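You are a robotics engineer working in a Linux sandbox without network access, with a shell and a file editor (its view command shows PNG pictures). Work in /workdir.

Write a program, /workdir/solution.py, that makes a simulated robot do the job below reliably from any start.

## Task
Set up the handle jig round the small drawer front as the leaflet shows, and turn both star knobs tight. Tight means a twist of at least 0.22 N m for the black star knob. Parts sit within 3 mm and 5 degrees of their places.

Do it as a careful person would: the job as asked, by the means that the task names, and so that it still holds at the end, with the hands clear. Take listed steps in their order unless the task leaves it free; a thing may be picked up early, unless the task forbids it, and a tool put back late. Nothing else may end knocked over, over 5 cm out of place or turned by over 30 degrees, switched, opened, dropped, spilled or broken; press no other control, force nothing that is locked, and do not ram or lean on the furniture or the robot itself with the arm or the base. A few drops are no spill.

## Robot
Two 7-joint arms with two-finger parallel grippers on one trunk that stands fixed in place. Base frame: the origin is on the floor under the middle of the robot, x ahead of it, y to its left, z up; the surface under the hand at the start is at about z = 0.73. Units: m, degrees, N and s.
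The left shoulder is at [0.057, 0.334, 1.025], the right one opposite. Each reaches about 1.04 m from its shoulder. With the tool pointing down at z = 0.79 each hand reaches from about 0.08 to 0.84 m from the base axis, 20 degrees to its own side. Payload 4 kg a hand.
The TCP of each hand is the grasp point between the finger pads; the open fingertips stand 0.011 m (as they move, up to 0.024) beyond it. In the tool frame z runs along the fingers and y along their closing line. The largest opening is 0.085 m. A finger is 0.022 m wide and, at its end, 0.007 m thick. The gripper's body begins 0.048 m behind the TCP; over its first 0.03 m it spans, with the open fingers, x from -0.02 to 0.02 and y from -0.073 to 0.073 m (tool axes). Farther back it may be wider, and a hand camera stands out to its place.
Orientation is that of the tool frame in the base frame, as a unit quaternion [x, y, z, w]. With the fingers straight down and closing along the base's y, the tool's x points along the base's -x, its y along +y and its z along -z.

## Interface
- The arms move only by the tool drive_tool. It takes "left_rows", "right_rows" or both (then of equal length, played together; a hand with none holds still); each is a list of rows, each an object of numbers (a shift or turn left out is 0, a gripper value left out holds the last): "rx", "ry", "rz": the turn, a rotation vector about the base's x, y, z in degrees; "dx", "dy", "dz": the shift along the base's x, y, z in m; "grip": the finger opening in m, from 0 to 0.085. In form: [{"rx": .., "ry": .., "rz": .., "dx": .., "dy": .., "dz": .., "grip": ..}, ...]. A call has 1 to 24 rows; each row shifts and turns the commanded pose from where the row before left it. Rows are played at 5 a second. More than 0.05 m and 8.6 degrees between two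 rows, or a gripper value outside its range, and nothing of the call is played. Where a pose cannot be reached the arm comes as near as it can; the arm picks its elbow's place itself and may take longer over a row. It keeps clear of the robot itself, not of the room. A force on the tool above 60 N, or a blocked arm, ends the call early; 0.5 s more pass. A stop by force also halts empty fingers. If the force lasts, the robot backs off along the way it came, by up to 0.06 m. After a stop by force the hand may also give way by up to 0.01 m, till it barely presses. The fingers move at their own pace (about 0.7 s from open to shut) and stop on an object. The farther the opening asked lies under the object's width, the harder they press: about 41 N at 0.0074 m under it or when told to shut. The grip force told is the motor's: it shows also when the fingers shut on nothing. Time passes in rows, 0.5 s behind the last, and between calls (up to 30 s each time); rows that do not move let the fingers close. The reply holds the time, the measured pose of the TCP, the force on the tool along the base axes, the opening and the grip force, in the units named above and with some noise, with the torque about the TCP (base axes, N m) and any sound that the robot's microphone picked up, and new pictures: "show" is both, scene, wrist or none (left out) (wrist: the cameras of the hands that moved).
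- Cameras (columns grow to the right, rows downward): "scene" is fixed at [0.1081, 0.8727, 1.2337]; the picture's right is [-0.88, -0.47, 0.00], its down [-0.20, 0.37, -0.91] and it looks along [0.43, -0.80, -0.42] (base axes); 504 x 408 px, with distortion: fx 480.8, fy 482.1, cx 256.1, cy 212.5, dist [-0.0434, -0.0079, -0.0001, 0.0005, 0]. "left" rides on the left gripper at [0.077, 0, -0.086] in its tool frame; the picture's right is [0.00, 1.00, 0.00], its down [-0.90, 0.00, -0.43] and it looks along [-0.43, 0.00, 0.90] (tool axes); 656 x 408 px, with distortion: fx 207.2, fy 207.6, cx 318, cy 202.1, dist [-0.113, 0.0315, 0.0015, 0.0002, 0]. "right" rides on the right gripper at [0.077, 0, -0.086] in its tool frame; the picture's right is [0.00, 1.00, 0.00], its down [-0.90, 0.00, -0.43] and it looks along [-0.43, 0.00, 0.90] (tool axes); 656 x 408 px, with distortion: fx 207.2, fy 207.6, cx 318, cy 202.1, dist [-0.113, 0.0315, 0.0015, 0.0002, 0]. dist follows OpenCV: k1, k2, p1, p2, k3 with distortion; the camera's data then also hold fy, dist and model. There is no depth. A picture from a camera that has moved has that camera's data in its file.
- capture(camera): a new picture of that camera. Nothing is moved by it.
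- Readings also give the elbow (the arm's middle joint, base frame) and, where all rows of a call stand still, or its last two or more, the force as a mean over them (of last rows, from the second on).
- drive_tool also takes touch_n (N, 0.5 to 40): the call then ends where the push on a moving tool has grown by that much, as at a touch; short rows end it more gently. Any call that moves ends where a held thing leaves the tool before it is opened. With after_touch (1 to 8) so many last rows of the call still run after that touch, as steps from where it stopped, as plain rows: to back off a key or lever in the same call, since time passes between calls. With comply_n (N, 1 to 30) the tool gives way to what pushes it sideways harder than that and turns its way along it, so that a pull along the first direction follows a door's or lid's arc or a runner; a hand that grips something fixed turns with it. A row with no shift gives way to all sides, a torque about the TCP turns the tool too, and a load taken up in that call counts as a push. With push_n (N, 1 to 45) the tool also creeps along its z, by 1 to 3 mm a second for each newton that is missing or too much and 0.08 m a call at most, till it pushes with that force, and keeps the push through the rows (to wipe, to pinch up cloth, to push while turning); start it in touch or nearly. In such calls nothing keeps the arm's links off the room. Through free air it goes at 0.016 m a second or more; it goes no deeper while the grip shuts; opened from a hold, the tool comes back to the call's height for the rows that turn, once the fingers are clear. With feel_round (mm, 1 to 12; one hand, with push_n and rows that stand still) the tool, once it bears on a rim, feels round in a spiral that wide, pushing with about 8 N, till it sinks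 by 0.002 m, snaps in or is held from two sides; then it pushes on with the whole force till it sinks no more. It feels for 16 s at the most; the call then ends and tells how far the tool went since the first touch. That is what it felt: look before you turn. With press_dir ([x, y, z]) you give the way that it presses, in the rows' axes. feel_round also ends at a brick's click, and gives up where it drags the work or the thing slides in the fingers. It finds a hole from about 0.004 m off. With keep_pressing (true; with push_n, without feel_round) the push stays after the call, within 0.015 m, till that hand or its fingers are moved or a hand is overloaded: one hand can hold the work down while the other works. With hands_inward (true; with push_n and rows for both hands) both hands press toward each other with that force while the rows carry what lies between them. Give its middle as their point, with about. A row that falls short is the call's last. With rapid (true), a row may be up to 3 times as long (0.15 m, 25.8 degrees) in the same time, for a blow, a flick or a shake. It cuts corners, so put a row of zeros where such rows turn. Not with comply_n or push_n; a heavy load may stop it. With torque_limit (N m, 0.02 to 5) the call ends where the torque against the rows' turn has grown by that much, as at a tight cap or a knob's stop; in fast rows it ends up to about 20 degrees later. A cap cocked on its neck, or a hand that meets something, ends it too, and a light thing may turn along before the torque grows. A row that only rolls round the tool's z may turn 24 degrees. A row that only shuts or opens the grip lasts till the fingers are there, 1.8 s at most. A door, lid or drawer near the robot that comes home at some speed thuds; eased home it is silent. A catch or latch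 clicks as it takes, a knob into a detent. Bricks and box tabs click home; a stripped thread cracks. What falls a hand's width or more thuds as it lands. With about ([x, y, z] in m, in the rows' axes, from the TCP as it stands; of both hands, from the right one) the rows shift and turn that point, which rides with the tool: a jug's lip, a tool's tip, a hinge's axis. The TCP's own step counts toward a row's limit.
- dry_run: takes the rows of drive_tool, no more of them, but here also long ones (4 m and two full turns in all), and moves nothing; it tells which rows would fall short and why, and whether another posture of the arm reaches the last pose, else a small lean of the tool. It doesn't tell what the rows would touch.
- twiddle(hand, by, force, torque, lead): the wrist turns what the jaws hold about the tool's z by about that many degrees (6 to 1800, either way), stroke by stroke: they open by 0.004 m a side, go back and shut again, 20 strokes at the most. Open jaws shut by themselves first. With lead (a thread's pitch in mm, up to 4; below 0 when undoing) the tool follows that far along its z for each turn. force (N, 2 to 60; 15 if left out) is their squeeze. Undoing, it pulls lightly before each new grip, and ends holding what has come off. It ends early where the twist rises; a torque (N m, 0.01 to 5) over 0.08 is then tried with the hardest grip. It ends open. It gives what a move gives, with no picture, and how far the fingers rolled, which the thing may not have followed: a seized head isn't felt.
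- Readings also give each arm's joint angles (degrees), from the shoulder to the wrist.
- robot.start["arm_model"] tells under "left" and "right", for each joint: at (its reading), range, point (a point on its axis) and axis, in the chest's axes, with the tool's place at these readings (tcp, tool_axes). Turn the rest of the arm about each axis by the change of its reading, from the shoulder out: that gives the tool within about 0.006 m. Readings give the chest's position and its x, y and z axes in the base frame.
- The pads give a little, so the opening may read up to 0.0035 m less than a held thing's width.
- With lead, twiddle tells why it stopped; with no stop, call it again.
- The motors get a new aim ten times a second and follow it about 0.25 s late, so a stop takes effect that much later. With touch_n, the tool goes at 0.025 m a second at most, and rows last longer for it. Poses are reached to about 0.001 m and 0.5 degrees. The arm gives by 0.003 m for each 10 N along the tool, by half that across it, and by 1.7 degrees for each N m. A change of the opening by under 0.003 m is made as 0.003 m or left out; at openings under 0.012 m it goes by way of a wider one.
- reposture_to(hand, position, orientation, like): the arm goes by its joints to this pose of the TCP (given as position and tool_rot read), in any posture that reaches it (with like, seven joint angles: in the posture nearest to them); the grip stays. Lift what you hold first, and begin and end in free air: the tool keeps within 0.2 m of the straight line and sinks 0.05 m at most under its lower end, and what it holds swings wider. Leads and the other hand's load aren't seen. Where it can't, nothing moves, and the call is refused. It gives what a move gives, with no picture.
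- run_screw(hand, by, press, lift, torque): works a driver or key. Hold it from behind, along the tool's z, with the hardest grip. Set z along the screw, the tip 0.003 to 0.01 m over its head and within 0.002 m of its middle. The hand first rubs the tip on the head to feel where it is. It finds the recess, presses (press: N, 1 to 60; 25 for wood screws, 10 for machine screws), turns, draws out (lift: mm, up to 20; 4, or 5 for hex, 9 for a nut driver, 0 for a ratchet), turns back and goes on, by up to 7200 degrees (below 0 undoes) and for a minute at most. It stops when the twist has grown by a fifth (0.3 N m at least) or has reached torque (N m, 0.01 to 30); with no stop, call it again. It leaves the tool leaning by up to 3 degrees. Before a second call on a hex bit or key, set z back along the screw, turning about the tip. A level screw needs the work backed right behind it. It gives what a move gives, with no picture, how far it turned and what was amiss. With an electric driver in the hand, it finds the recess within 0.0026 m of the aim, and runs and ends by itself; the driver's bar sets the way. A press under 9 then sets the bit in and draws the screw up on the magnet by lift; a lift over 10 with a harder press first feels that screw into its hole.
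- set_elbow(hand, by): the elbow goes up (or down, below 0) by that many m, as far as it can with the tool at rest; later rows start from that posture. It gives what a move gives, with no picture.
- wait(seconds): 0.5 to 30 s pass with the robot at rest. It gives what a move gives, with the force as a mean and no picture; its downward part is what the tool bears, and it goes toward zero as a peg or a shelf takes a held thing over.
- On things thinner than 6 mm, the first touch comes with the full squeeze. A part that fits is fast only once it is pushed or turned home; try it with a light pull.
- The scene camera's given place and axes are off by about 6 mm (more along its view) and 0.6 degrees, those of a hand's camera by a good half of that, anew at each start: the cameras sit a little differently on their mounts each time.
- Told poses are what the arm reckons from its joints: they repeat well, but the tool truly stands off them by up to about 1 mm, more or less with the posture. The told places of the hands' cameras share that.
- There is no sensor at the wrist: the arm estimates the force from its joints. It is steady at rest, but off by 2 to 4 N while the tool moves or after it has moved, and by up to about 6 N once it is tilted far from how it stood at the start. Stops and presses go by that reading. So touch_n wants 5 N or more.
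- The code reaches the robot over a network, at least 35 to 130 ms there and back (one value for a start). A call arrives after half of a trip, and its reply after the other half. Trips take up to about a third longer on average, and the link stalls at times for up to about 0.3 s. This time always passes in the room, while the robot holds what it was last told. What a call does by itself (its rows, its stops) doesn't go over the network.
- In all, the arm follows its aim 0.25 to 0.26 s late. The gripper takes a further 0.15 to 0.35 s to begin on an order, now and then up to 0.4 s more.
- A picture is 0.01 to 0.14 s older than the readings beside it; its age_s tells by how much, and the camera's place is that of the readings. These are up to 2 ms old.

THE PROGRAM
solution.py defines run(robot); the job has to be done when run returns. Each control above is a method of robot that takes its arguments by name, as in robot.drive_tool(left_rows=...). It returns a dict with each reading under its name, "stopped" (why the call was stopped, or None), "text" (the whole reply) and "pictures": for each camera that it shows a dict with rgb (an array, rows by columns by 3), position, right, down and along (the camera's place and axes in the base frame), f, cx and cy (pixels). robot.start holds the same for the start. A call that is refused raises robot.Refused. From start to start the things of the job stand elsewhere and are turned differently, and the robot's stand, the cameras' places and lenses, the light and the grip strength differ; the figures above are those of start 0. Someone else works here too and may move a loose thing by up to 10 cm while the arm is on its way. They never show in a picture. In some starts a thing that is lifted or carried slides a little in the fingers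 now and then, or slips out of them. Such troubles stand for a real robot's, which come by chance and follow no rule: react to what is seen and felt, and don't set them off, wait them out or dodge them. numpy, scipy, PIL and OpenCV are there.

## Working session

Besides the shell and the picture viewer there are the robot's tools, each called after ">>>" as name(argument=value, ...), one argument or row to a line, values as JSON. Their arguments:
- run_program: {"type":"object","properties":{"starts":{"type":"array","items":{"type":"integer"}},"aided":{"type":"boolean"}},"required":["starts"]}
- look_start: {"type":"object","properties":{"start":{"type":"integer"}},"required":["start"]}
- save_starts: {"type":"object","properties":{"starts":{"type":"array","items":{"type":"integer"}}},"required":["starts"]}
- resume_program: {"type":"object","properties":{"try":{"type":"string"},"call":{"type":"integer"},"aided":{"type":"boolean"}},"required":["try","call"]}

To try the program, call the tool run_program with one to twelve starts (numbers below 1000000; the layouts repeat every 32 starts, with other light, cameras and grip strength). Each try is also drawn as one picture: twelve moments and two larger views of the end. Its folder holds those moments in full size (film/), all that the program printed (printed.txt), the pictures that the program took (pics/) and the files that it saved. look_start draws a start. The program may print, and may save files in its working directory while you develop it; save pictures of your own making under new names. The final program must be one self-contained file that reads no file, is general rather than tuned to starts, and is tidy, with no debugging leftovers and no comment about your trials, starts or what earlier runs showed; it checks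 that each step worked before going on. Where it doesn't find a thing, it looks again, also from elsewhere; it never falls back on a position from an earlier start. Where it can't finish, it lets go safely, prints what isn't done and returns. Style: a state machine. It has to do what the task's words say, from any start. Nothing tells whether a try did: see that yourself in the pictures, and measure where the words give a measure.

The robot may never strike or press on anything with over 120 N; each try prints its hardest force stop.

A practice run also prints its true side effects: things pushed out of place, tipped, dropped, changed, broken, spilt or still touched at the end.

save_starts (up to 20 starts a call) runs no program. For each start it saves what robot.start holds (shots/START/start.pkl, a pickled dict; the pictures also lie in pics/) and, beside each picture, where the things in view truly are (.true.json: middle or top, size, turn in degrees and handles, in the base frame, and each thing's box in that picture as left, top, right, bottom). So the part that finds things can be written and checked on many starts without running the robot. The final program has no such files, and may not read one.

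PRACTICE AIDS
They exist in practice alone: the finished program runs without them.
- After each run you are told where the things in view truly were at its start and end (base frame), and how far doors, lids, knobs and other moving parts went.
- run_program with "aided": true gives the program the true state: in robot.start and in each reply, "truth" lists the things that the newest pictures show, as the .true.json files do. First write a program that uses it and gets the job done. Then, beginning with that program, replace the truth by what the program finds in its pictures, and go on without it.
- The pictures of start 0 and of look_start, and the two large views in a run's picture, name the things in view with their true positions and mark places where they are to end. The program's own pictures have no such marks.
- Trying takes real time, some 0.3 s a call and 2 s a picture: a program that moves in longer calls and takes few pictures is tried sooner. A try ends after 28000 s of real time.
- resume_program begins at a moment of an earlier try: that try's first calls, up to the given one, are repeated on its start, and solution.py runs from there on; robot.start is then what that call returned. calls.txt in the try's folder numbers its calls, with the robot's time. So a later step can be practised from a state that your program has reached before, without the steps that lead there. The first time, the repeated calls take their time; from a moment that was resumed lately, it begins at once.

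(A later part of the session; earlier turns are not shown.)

```bash
cd /workdir && ls src dev && wc -l src/*.py && cat build.sh && cat src/45_bench.py
```

```text
dev:
aim.py
ba1.py
barcases.pkl
bench0.pkl
bench11.pkl
bench12.pkl
bench14.pkl
bench18.pkl
bench19.pkl
bench2.pkl
bench20.pkl
bench27.pkl
bench31.pkl
bench4.pkl
bench5.pkl
cal.py
cal0.pkl
cam.py
col.pkl
col.py
collect.py
det.pkl
det.py
dims.py
ds.py
ed.py
elb.py
ends.py
final_v1.py
final_v2.py
gm.py
gm2.py
ground.pkl
hook.py
mont.py
mot.py
mounts.pkl
movelong.py
movesim.py
pf.py
plain.py
plansim.py
regm.py
rest.py
restsim.py
resurvey.sh
rr.py
s130.pkl
scan.py
seg.sh
sheet.py
show.py
slides.py
src_v1
src_v2
sv.py
sw.py
t1.py
t10.py
t2.py
t20.py
t21.py
t22.py
t23.py
t24.py
t25.py
t3.py
t30.py
t31.py
t32.py
t33.py
t34.py
t35.py
t36.py
t37.py
t4.py
t5.py
t6.py
t7.py
t8.py
t9.py
truth.py
why.py

src:
10_geometry.py
15_kit.py
20_view.py
30_fit.py
40_find.py
45_bench.py
50_hand.py
60_plan.py
70_job.py
    79 src/10_geometry.py
   177 src/15_kit.py
   137 src/20_view.py
   178 src/30_fit.py
   268 src/40_find.py
   176 src/45_bench.py
   154 src/50_hand.py
   327 src/60_plan.py
   458 src/70_job.py
  1954 total
#!/bin/bash
# usage: build.sh [final] | build.sh dev [RUN_DIR CALL STATE] 
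cd /workdir
cat src/[0-9]*.py > solution.py
if [ "$1" = dev ]; then
  cat dev/hook.py >> solution.py
  if [ -n "$2" ]; then
    python - "$2" "$3" "$4" >> solution.py <<'PY'
import sys,pickle,base64
d=pickle.load(open(f'runs/{sys.argv[1]}/dev.pkl','rb'))['states']; n=int(sys.argv[2])
k=[k for k in d if k[0]==n][-1]
print('RESUME =',(n,sys.argv[3] or k[1],base64.b85encode(d[k])))
PY
  fi
fi
if [ "$1" = dev ] && [ -n "$INJ" ]; then echo "_INJ.update($INJ); MOST_SETBACKS = 60" >> solution.py; fi
python -c "import ast;ast.parse(open('solution.py').read())" && wc solution.py


# ------------------------------------------------------------------------------------------- what is known of the bench

class Bench:
    """The base with what sits in it, the fixtures, the loose parts and the height of everything else."""

    def __init__(self, base):
        self.base, self.slots = base, leaflet()
        self.fixtures, self.pegs, self.loose, self.doubts = [], [], [], []
        self.ground = np.full(MAP_SHAPE, TABLE_Z, np.float32)

    def jig(self):
        studs = [Body(STUD, self.base.T @ pose([0, y * MM, 0.0335])) for y in STUDS]
        parts = [Body(slot.kind, self.base.T @ slot.seen) for slot in self.slots if slot.seen is not None]
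        return [self.base] + studs + parts

    def bodies(self, without=None):
        return [body for body in self.jig() + self.fixtures + self.pegs + self.loose if body is not without]

    def open_slots(self):
        """The empty places of the leaflet's next step."""
        empty = [slot for slot in self.slots if slot.seen is None]
        return [slot for slot in empty if slot.step == empty[0].step]

    def missing(self, kind):
        wanted = sum(slot.kind is kind and slot.seen is None for slot in self.slots) + (kind in (RACK, STAND))
        return wanted - sum(body.kind is kind for body in self.loose + self.fixtures)

    def admit(self, candidates, least_score):
        """Takes the best candidates for loose parts, whatever their kinds."""
        for body in sorted(candidates, key=lambda body: -body.score):
            # Off the jig there is other wood that may pass for beech.
            doubtful = body.kind.material == 'beech' and not self.on_jig(body)
            least = max(least_score, 0.5) if doubtful else least_score
            self.loose += best_of([body], self.missing(body.kind), self.bodies(), least)

    def survey(self, views):
        """Finds the fixtures and every part that is not yet in the jig: first those that lie plainly, then the rest."""
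        self.loose, candidates = [], []
        for kinds in ([RACK], [BAR, FRONT, FENCE], [STAND], [KNOB, SPACER, DOG, WASHER, SILVER_BUSH, BLACK_BUSH]):
            kinds = [kind for kind in kinds if self.missing(kind)]
            self.ground = ground_map(views, self.bodies()) if kinds else self.ground
            for kind in kinds:
                search = Search(kind, views, self.bodies(), self.ground)
                if kind.depth:
                    found = search.resting(self.missing(kind))
                    self.admit(found, SURE)
                    candidates += found
                else:
                    self.fixtures += (self.under_fence(kind)
                                      or best_of(search.resting(1), 1, [self.base] + self.loose, LIKELY))
        self.ground = ground_map(views, self.bodies())
        for kind in {slot.kind for slot in self.slots if self.missing(slot.kind)}:
            candidates += Search(kind, views, self.bodies(), self.ground).tumbled(self.missing(kind))
        self.admit(candidates, LIKELY)
        for body in self.loose:
            if body.score < 0.72:
                seen_in = in_sight(views, body.position, self.ground)
                leaning = identify_tumbled(body.kind, body.T, seen_in, self.bodies(without=body))
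                if leaning.score > body.score + 0.04:
                    body.T, body.score = leaning.T, leaning.score
        self.ground = ground_map(views, self.bodies())

    def under_fence(self, kind):
        """The stand, if the fence sits in it and hides it."""
        return [Body(STAND, shifted(body.T, -0.011 * UP), 1) for body in self.loose
                if kind is STAND and body.kind is FENCE and body.upright
                and 0.002 < FENCE.bottom(body.T) - TABLE_Z < 0.007]

    def on_jig(self, body):
        return np.any(footprint(body.kind, body.T) & self.plate()) and body.position[2] > TABLE_Z + 0.02

    def plate(self):
        return footprint(BASE, self.base.T)

    def refit(self, body, views, also=()):
        """Fits a body's place and heading anew."""
        slack = [3, 3, 0.2, 0.05, 0.05, 1 if body.kind.long else 8]
        body.T = fit(body.kind, body.T, views, slack, self.bodies(without=body) + list(also))

    def refresh(self, view, part):
        """Measures a part and its neighbours in a close picture. False if one of them is no longer there.

        One picture does not overrule a survey that has since found the thing at that same place again.
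        """
        eye = view.camera[:3, 3]
        for body in [self.base] + self.fixtures + self.loose:
            others = self.bodies(without=body)
            if body not in self.loose:
                if body.near(part.position, 0.04):
                    self.refit(body, [view])
            elif body is part or (body.near(part.position, 0.12)
                                  and view.sees(apply(body.T, body.kind.corners)).mean() > 0.7
                                  and not hidden(eye, body.position[None], others)[0]):
                self.refit(body, [view])
                body.score = likeness(body.kind, body.T, [view], others)
                doubted = any(np.linalg.norm(body.position - place) < 0.005 for place in self.doubts)
                if body.score < (0.33 if body is part else 0.15) and not doubted:
                    self.doubts.append(body.position)
                    return False
        return True

    def locate(self, slot, view, held):
        """Where a slot is, as measured in one picture."""
        self.refit(self.base, [view], [held])
        place = self.base.T @ shifted(slot.local, slot.aim)
        if slot.step == 7:
            bar = next(body for body in self.jig() if body.kind is BAR)
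            others = [body for body in self.jig() if body.kind is not BAR] + [held]
            bar = fit(BAR, bar.T, [view], [0.7, 0.7, 0.2, 0.05, 0.05, 0.2], others, reaches=(3, 2, 2))
            place[:2, 3] = apply(bar, slot.local[:3, 3] * [1, 1, 0])[:2]
        return place

    def measure(self, kind, local, views):
        """The pose of a part that should sit at a place of the jig, both in the base's frame, and how well it shows."""
        place = self.base.T @ local
        others = [body for body in self.bodies()
                  if body.kind is not kind or np.linalg.norm(body.position - place[:3, 3]) > 0.007]
        guesses = [place @ pose(rotation=euler(turn)) for turn in (range(0, 72, 12) if kind is KNOB else [0])]
        poses = [fit(kind, T, views, [2, 2, 1.5, 1, 1, 5], others, reaches=(5, 3, 2, 2)) for T in guesses]
        scores = [likeness(kind, T, views, others) for T in poses]
        return inverse(self.base.T) @ poses[np.argmax(scores)], max(scores)

    def confirm(self, slot, views, least_score):
        """Whether the pictures show a part sitting in a slot as it should; if so, it is noted there."""
        seen, score = self.measure(slot.kind, slot.local, views)
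        if score > least_score and slot.fits(seen):
            slot.seen = seen
        return slot.seen is not None

    def take(self, body):
        """Forgets a part that has been picked up; whatever it lay on stays."""
        self.loose.remove(body)
        covered = footprint(body.kind, body.T) > self.plate()
        underside = apply(body.T, body.kind.corners)[:, 2].max() - body.kind.size[2]
        if body.kind is WASHER and abs(underside - TABLE_Z - WASHER.perch) < 0.002 and not self.on_jig(body):
            self.pegs.append(Body(PEG, body.T))
        elif underside > TABLE_Z + 0.007:
            self.ground[covered] = np.maximum(self.ground[covered], underside)

    def relief(self, without=None):
        height = cv2.resize(self.ground, None, fx=2, fy=2, interpolation=cv2.INTER_NEAREST)
        shapes = [apply(body.T, prism.corners) for body in self.bodies(without) for prism in body.kind.prisms]
        drawn = np.zeros_like(height)
        for corners in sorted(shapes, key=lambda corners: corners[:, 2].max()):
            fill_hull(drawn, ((corners[:, :2] - MAP_ORIGIN) / MM + 0.5)[:, ::-1], corners[:, 2].max())
        return Relief(np.maximum(height, drawn))


class Relief:
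    """The height of everything on the table, mm by mm, and the same spread sideways by 3, 6 and 12 mm."""

    def __init__(self, height):
        self.maps = [height]
        for cells in (3, 3, 6):
            self.maps.append(grown(self.maps[-1], cells))

    def intrusion(self, poses, points):
        """How deep points that ride with each pose sink into each of the maps at most: [pose, map]."""
        world = carried(poses, points)
        x, y = (np.clip((world[..., n] - MAP_ORIGIN[n]) / MM + 1, 0, self.maps[0].shape[n] - 1).astype(int)
                for n in (0, 1))
        return np.stack([(height[x, y] - world[..., 2]).max(axis=1) for height in self.maps], axis=1)

    def free_spots(self, radius, count):
        """The roomiest places on the table that both hands reach well."""
        room = cv2.distanceTransform((self.maps[0] < TABLE_Z + 0.002).astype(np.uint8), cv2.DIST_L2, 5) * MM
        x, y = (MAP_ORIGIN[n] + MM * index for n, index in enumerate(np.indices(room.shape, sparse=True)))
        merit = np.minimum(room, radius + 0.07) - 0.1 * np.hypot(x - 0.42, y)
        merit[(room < radius + 0.015) | (x < 0.31 + radius) | (x > 0.55) | (np.abs(y) > 0.25)] = -1
        spots = []
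        while len(spots) < count and merit.max() > -1:
            spots.append(MAP_ORIGIN + MM * np.array(np.unravel_index(merit.argmax(), merit.shape)))
            merit[np.hypot(x - spots[-1][0], y - spots[-1][1]) < 0.05] = -1
        return spots
```

```bash
cd /workdir && cat src/70_job.py
```

```text
# -------------------------------------------------------------------------------------------------------------- the job

TOUCH = 7.0
MOST_SETBACKS = 30
JUST_TAKEN, CARRIED, HANDED_OVER = (2, 0.8), (0.6, 2.5), (3, 2)


def survey_poses(hand, round_number):
    """Places from which a hand looks over its half of the table, a little different each time."""
    across, along, turn = [(0, 0, 0), (-0.04, 0.06, 25), (0.01, -0.06, -20)][round_number % 3]
    places = [(0.38, 0.36, 1.02, 90, 0), (0.50, 0.12, 1.10, 110, 0), (0.58, 0.33, 1.10, 180, 0),
              (0.40, 0.40, 0.92, 90, 0), (0.40, 0.25, 0.92, 90, 0), (0.40, 0.10, 0.92, 90, 0),
              (0.66, 0.10, 0.92, 90, 0), (0.67, 0.25, 0.92, 90, 0), (0.72, 0.40, 0.92, 70, 0),
              (0.75, 0.39, 0.92, 180, 25), (0.68, 0.34, 0.92, 180, 0), (0.50, 0.25, 0.92, 180, 0),
              (0.33, 0.25, 0.92, 180, 0)]
    poses = [tool_pose([x + across, min(y + along, 0.40) * hand.side, z], (yaw + turn) * hand.side, pitch)
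             for x, y, z, yaw, pitch in places]
    return [T for T in poses if hand.ease(T) > 0.1]


def circling_poses(hand, base):
    """Places from which a hand looks at the base from all round."""
    poses = []
    for yaw, pitch in ((290, 0), (240, 25), (200, 0), (150, 10), (100, 0), (80, 25), (80, -22), (40, 0)):
        T = tool_pose([0, 0, 0], yaw * hand.side, pitch)
        target = apply(base.T, [-0.02, 0.05 * hand.side, 0.012])
        place = target - T[:3, :3] @ [0.044, 0, 0.132]
        place[2] = max(place[2], 0.87)
        homeward = unit((hand.shoulder - target) * [1, 1, 0])
        poses += islice((pose(place + back * homeward, T[:3, :3]) for back in np.arange(0, 0.12, 0.01)
                         if hand.ease(pose(place + back * homeward, T[:3, :3])) > 0.3), 1)
    return poses


class Job:
    """The state machine: each state does one thing, checks it, and returns the next state.

    plan is the carry under way; held is the pose of its part in the tool frame while the fingers have it,
    and slack how far that may be off.
    """

    def __init__(self, robot):
        self.robot, self.hands = robot, [Hand(robot, 'left'), Hand(robot, 'right')]
        self.bench = self.plan = self.held = self.slack = None
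        self.surveys = self.setbacks = 0
        self.tight = []

    def run(self):
        state = self.wake
        while state:
            state = self.step(state)

    def step(self, state):
        try:
            return state()
        except (self.robot.Refused, ValueError, cv2.error) as error:
            if state == self.finish:
                return self.report
            then = self.survey if self.held is None else self.recover
            return self.setback(f'A move or a measurement failed: {error}', then, 3)

    def setback(self, reason, state, weight=1):
        """Notes that something did not work, and goes on with that state unless too much has gone wrong."""
        print(reason)
        self.setbacks += weight
        return state if self.setbacks <= MOST_SETBACKS else self.finish

    @property
    def hand(self):
        return self.plan.hold.hand

    @property
    def kind(self):
        return self.plan.hold.body.kind

    def other(self, hand):
        return self.hands[hand is self.hands[0]]

    # ------------------------------------------------------------------ getting about

    def travel(self, hand, end, grip=None):
        """Takes a hand, with what it holds, to a pose by a clear way. False if it did not get there."""
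        if grip and grip < hand.gap - 0.002:
            hand.set_fingers(grip)
        points = hand_points(round(hand.gap, 3))
        loaded = self.held is not None and hand is self.hand
        if loaded:
            points = np.vstack([points, apply(self.held, self.kind.points)])
        stops = plan_route(hand, end, self.bench.relief(), points)
        if stops is None or not hand.move(*stops, step=0.03 if loaded else 0.04):
            return False
        if grip and grip > hand.gap + 0.002:
            hand.set_fingers(grip)
        return True

    def park(self, hand):
        away = np.linalg.norm((hand.tool - hand.home)[:3, 3]) > 0.03
        if away and not (self.bench and self.travel(hand, hand.home, OPEN)):
            hand.rise(max(0.93 - hand.tool[2, 3], 0))
            hand.move(hand.home, grip=OPEN)
        if abs(hand.reading('joint angles')[2]) > 20 and hand.tool[2, 3] > 0.92:
            hand.reposture()

    def look_from(self, hand, poses):
        for each in self.hands:
            self.park(each)
        views = [hand.look() for T in poses if hand.move(T)]
        hand.move(hand.home)
        return views

    # ------------------------------------------------------------------ looking over the table

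    def wake(self):
        for hand in self.hands:
            hand.reposture()
        return self.survey

    def survey(self):
        views = [view for hand in self.hands for view in self.look_from(hand, survey_poses(hand, self.surveys))]
        self.surveys += 1
        if self.bench is None:
            for hand in self.hands:
                colours = [table_colour(view.rgb) for view in views if view.hand is hand]
                hand.table_colour = np.nanmedian(colours, axis=0)
            base = find_base(views)
            if base is None:
                return self.setback('The base is not to be seen.', self.survey, 8)
            self.bench = Bench(base)
        for hand in self.hands:
            views += self.look_from(hand, circling_poses(hand, self.bench.base))
            if not hand.calibrated:
                seen = calibrate(hand, self.bench.base.T, [view for view in views if view.hand is hand])
                if self.other(hand).calibrated:
                    hand.offset = self.bench.base.position - seen[:3, 3]
                    hand.aim = hand.tool
                self.bench.base.T = shifted(seen, hand.offset)
        self.bench.refit(self.bench.base, best_views(views, self.bench.base.position, 12))
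        self.bench.loose = []
        for slot in self.bench.open_slots():
            self.bench.confirm(slot, best_views(views, apply(self.bench.base.T, slot.local[:3, 3]), 6), 0.4)
        self.bench.survey(views)
        return self.choose

    # ------------------------------------------------------------------ fetching a part

    def plans_for(self, body, hand, purpose):
        """Ways to bring a part into the jig, directly or through the other hand, or to where there is more room."""
        kind, relief = body.kind, self.bench.relief(without=body)
        if purpose == 'fit' and body.upright:
            yield plan_carry(holds_on(hand, body, main_grip(kind), relief), slot_goals(self.bench, kind), relief)
        elif purpose == 'turn' and not body.upright:
            for grip in {main_grip(kind), spare_grip(kind)}:
                holds = holds_on(hand, body, grip, relief)
                yield plan_handover(holds, self.other(hand), slot_goals(self.bench, kind), relief)
        elif purpose == 'shift':
            holds = holds_on(hand, body, main_grip(kind), relief)
            yield plan_carry(holds, table_goals(kind, nearest_rest(body), self.bench.relief()), relief)
        elif purpose == 'fetch out' and not kind.long:
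            holds = rough_holds(hand, body, relief)
            yield plan_carry(holds, table_goals(kind, body.T[:3, :3], self.bench.relief()), relief)
        elif purpose == 'nudge':
            yield from nudges_of(hand, body, relief)

    def best_plan(self, parts, hands, purposes=('fit', 'turn', 'shift', 'fetch out')):
        for purpose in purposes:
            plans = [plan for body in parts for hand in hands for plan in self.plans_for(body, hand, purpose) if plan]
            if plans:
                return min(plans, key=cost_of)
        return None

    def choose(self):
        slots = self.bench.open_slots()
        if not slots:
            return self.tighten
        parts = (list(filter(self.bench.on_jig, self.bench.loose))
                 or [body for body in self.bench.loose if any(slot.kind is body.kind for slot in slots)])
        if not parts:
            return self.setback(f'No {slots[0].kind.name} is to be seen.', self.survey, 5)
        in_the_way = [body for body in self.bench.loose if body not in parts
                      and any(body.near(part.position, 0.05) for part in parts)]
        self.plan = self.best_plan(parts, self.hands) or self.best_plan(in_the_way, self.hands, ('shift', 'fetch out'))
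        if self.plan:
            return self.approach
        self.plan = self.best_plan(parts, self.hands, ['nudge'])
        if self.plan:
            return self.nudge
        return self.setback(f'No hand can get at the {parts[0].kind.name}.', self.survey, 5)

    def nudge(self):
        """Moves a part a little that cannot be taken as it lies."""
        hand, hold = self.hand, self.plan.hold
        self.park(self.other(hand))
        if self.travel(hand, backed(hold.pick, LOOK_HEIGHT)):
            hand.set_fingers(hold.opening)
            if hold.rough and hand.move(hold.pick, step=0.004, touch_n=TOUCH):
                hand.set_fingers(0)
                hand.set_fingers(hand.gap + 0.008)
            elif not hold.rough and not hand.move(shifted(hold.pick, -0.025 * UP), step=0.004, touch_n=TOUCH):
                hand.move(self.plan.goal @ inverse(hold.body.T) @ hand.aim, step=0.003, push_n=10)
            hand.rise(LOOK_HEIGHT)
        return self.balk(f'The {self.kind.name} could not be taken as it lay.')

    def balk(self, reason):
        """Gives up a try at taking a part, so that the next try goes about it in another way."""
        self.hand.balked.append(self.plan.hold.pick)
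        return self.setback(reason, self.survey)

    def approach(self):
        """Goes above the part, looks at it and its neighbours, and plans anew from what is seen there."""
        hand, body = self.hand, self.plan.hold.body
        self.park(self.other(hand))
        for _ in range(3):
            above = backed(self.plan.hold.pick, LOOK_HEIGHT)
            if not self.travel(hand, above, self.plan.hold.opening):
                return self.balk(f'The way to the {body.kind.name} is not clear.')
            if not self.bench.refresh(hand.look(), body):
                return self.setback(f'Things round the {body.kind.name} are not where they were.', self.survey)
            self.plan = self.best_plan([body], [hand])
            if self.plan is None:
                return self.setback(f'The {body.kind.name} cannot be taken as planned.', self.choose)
            pick = self.plan.hold.pick
            if np.linalg.norm((pick - above)[:2, 3]) < 0.02 and turn_between(pick, above) < 35:
                break
        return self.grasp

    def close_on(self, hold):
        """Shuts a hand's fingers. False if they do not then stand as far apart as the part is wide."""
        hold.hand.set_fingers(0)
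        if hold.rough:
            hold.width = float(np.clip(hold.hand.gap, 0.012, hold.width))
        return -0.004 < hold.hand.gap - hold.width < 0.003

    def grasp(self):
        hold, hand, name = self.plan.hold, self.hand, self.kind.name
        above = backed(hold.pick, LOOK_HEIGHT)
        if not self.travel(hand, above, hold.opening):
            return self.balk(f'The way to the {name} is not clear.')
        hand.move(hold.pick, step=0.004, touch_n=TOUCH)
        if hand.tool[2, 3] - hold.pick[2, 3] > 0.0025:
            hand.move(above)
            return self.balk(f'The fingers met something above the {name}.')
        clearance = -self.bench.relief(without=hold.body).intrusion(hold.pick[None], hand_points(hold.width))[0, 0]
        if self.kind is WASHER and clearance < 0.004:
            # So flat a part is only caught by fingertips that stand on what it lies on.
            hand.set_fingers(hold.width + 0.007)
            hand.rise(-0.006, step=0.0007, touch_n=TOUCH)
        if not self.close_on(hold):
            hand.set_fingers(hold.opening)
            hand.move(above)
            return self.balk(f'The fingers did not close on the {name}.')
        self.bench.take(hold.body)
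        self.held, self.slack = inverse(hold.grasp), JUST_TAKEN
        self.held[::2, 3] = (inverse(hand.tool) @ hold.pick @ self.held)[::2, 3]
        if not hand.rise(0.03, step=0.005, touch_n=20) or not self.see_held(hand.look()):
            return self.recover
        return self.carry

    def holding(self):
        return self.hand.gap > self.plan.hold.width - 0.007

    def see_held(self, view):
        """Measures how the part sits in the fingers. False if it is not seen there."""
        if self.plan.hold.rough:
            return self.holding()
        T, score = fit_held(self.kind, view.tool @ self.held, view, self.slack)
        if score < 0.2 or not self.holding():
            return False
        self.held, self.slack = inverse(view.tool) @ T, CARRIED
        return True

    def recover(self):
        """After a slip, or with a part that sits badly in the fingers: frees the hand and looks over the table."""
        self.hand.call('wait', seconds=1.5)
        self.free_hand()
        return self.setback(f'The {self.kind.name} was not held as it should be.', self.survey)

    def free_hand(self):
        """Puts whatever the fingers still hold down on a free part of the table, or else back where it was taken."""
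        hand, hold = self.hand, self.plan.hold
        if hand.gap > 0.006:
            tool = pose(hand.tool[:3, 3], min(hold.pick, self.plan.goal @ hold.grasp, key=lean_of)[:3, :3])
            part = tool @ self.held
            places = [shifted(tool, np.r_[spot - part[:2, 3], TABLE_Z + 0.03 - self.kind.bottom(part)])
                      for spot in self.bench.relief().free_spots(self.kind.radius, 5)]
            for place in [*places, shifted(hold.pick, 0.03 * UP)]:
                if self.travel(hand, place):
                    break
            hand.rise(TABLE_Z - hand.tool[2, 3], step=0.004, touch_n=TOUCH)
        hand.set_fingers(hold.width + 0.012)
        self.held = None
        hand.rise(LOOK_HEIGHT)

    # ------------------------------------------------------------------ putting it in its place

    def seat(self):
        """The tool's pose that puts the held part at its goal."""
        return self.plan.goal @ inverse(self.held)

    def carry(self):
        height = 0 if self.plan.then else 0.01 + (self.plan.slot.travel if self.plan.slot else 0)
        if not self.travel(self.hand, shifted(self.seat(), height * UP)):
            self.hand.balked.append(self.seat())
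            return self.recover
        return self.hand_over if self.plan.then else self.align if self.plan.slot else self.set_down

    def hand_over(self):
        """The other hand takes the part by its top."""
        giver, given, hold = self.hand, self.plan.hold, self.plan.then.hold
        taker = hold.hand
        if not self.holding():
            return self.recover
        pick = giver.tool @ self.held @ inverse(self.plan.goal) @ hold.pick
        if self.travel(taker, pick @ STAND_OFF, hold.opening):
            if taker.move(pick, step=0.004, touch_n=TOUCH) and self.holding() and self.close_on(hold):
                giver.set_fingers(given.width + 0.012)
                giver.move(giver.aim @ STAND_OFF, step=0.015)
                self.plan, self.held, self.slack = self.plan.then, inverse(hold.grasp), HANDED_OVER
                self.park(giver)
                return self.carry
            taker.set_fingers(hold.opening)
            taker.move(pick @ STAND_OFF)
        self.park(taker)
        return self.recover

    def set_down(self):
        """Stands the part on the table, to be taken again in another way."""
        hand, kind = self.hand, self.kind
        if not self.see_held(hand.look()):
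            return self.recover
        hand.move(shifted(self.seat(), -0.004 * UP), step=0.0015, touch_n=TOUCH)
        if not self.holding():
            return self.recover
        body = identify(kind, self.plan.goal, self.let_go(), self.bench.bodies())
        if body.score < 0.4:
            return self.setback(f'The {kind.name} did not stay where it was set down.', self.survey)
        self.bench.loose.append(body)
        return self.setback(f'The {kind.name} has been moved to where there is more room.', self.choose)

    def let_go(self):
        """Opens the fingers, lifts the hand, and returns pictures of the place."""
        self.hand.set_fingers(self.plan.hold.width + 0.007)
        self.held = None
        return self.look_back(self.hand)

    def look_back(self, hand):
        """Lifts a hand from its work and takes two pictures of it, from different places."""
        hand.rise(LOOK_HEIGHT)
        views = [hand.look()]
        aside = hand.tool[:3, 1] * [1, 1, 0]
        ways = [shifted(hand.tool, way * aside + 0.025 * UP) for way in (-0.05, 0.05)]
        if self.travel(hand, max(ways, key=hand.ease)):
            views.append(hand.look())
        return views

    def align(self):
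        """Measures the part and its place in one picture, and brings the one above the other."""
        hand, slot = self.hand, self.plan.slot
        for _ in range(3):
            view = hand.look()
            if not self.see_held(view):
                return self.recover
            place = self.bench.locate(slot, view, Body(slot.kind, view.tool @ self.held))
            twins = slot.kind.twins(place, like=self.plan.goal)
            self.plan.goal = min(twins, key=lambda T: turn_between(T, self.plan.goal))
            hover = shifted(self.seat(), (slot.travel + 0.008) * UP)
            if np.linalg.norm((hover - view.tool)[:2, 3]) < 0.003 and turn_between(hover, view.tool) < 2:
                break
            hand.move(hover)
        return self.insert

    def insert(self):
        hand, slot, seat = self.hand, self.plan.slot, self.seat()

        def left_to_go():
            return hand.tool[2, 3] - seat[2, 3]

        hand.move(shifted(seat, (slot.travel + 0.006) * UP), step=0.005)
        hand.move(shifted(seat, -0.004 * UP), step=0.002, touch_n=TOUCH)
        slack = self.plan.drop + 0.004
        if left_to_go() > slack and self.holding():
            hand.drive([hand.aim] * 2, push_n=12, feel_round=5, press_dir=[0, 0, -1])
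            if not hand.reply['stopped']:
                # The arm is left straining against the part until a touch stops it.
                hand.rise(-0.016, step=0.002, touch_n=TOUCH)
        if not self.holding():
            return self.recover
        if left_to_go() < slack and (slot.kind is not KNOB or self.thread_takes()):
            return self.release
        hand.rise(slot.travel + 0.01 - left_to_go(), step=0.01)
        self.plan.misses += 1
        then = self.align if self.plan.misses < 3 else self.recover
        return self.setback(f'The {slot.kind.name} did not go in.', then)

    def thread_takes(self):
        """Gives a knob a first turn, bearing lightly on it, and tries with a light pull whether its thread took."""
        hand = self.hand
        knob = pose(shifted(hand.tool @ self.held, -0.0025 * UP)[:3, 3], self.plan.goal[:3, :3])
        hand.move(*(knob @ turn @ inverse(self.held) for turn in FIRST_TURN))
        start = hand.tool
        hand.rise(0.011, step=0.001, touch_n=16)
        caught = hand.tool[2, 3] - start[2, 3] < 0.003
        if caught:
            hand.move(start)
        return caught

    def release(self):
        slot, knob = self.plan.slot, self.hand.tool @ self.held
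        views = self.let_go()
        self.bench.refit(self.bench.base, views)
        if slot.kind is KNOB:
            slot.seen = pose(slot.local[:3, 3], self.bench.base.T[:3, :3].T @ knob[:3, :3])
        elif not self.bench.confirm(slot, views, 0.3):
            return self.setback(f'The {slot.kind.name} is not seen to sit in its place.', self.survey)
        return self.choose

    # ------------------------------------------------------------------ the knobs, and the end

    def tighten(self):
        """Turns the next knob down till the twist is reached, and looks whether it has come down on its washer."""
        slack = [slot for slot in self.bench.slots if slot.kind is KNOB and slot not in self.tight]
        if not slack:
            return self.finish
        slot = slack[0]
        grip = apply(self.bench.base.T, slot.seen[:3, 3]) + (KNOB.size[2] / 2 - KNOB.depth + tip_reach(KNOB.width)) * UP
        hand = max(self.hands, key=lambda hand: hand.ease(tool_pose(grip, 180)))
        self.park(self.other(hand))
        if not self.travel(hand, tool_pose(grip + LOOK_HEIGHT * UP, 180), KNOB.width + 0.016):
            return self.setback('The way to a knob is not clear.', self.tighten, 3)
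        self.bench.refit(self.bench.base, [hand.look()])
        grip[:2] = apply(self.bench.base.T, slot.local[:3, 3])[:2]
        hand.move(tool_pose(grip + 0.03 * UP, 180))
        hand.move(tool_pose(grip, 180), step=0.004, touch_n=TOUCH)
        twisted = any(hand.screw() for _ in range(6))
        hand.set_fingers(KNOB.width + 0.016)
        seen, score = self.bench.measure(slot.kind, shifted(slot.local, -KNOB_RUN / 2 * UP), self.look_back(hand))
        if not twisted or (score > 0.3 and seen[2, 3] > slot.local[2, 3] - KNOB_RUN + 0.003):
            return self.setback('A knob did not come down tight.', self.tighten, 8)
        self.tight.append(slot)
        return self.tighten

    def finish(self):
        if self.held is not None:
            self.free_hand()
        for hand in self.hands:
            self.park(hand)
        return self.report

    def report(self):
        slots = self.bench.slots if self.bench else leaflet()
        undone = [f'the {slot.kind.name} of step {slot.step} is not in place' for slot in slots if slot.seen is None]
        undone += ['a star knob is not tight' for slot in slots if slot.kind is KNOB and slot not in self.tight]
        print('Not done: ' + '; '.join(undone) + '.' if undone else 'The jig is set up and both knobs are tight.')


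def run(robot):
    Job(robot).run()
```

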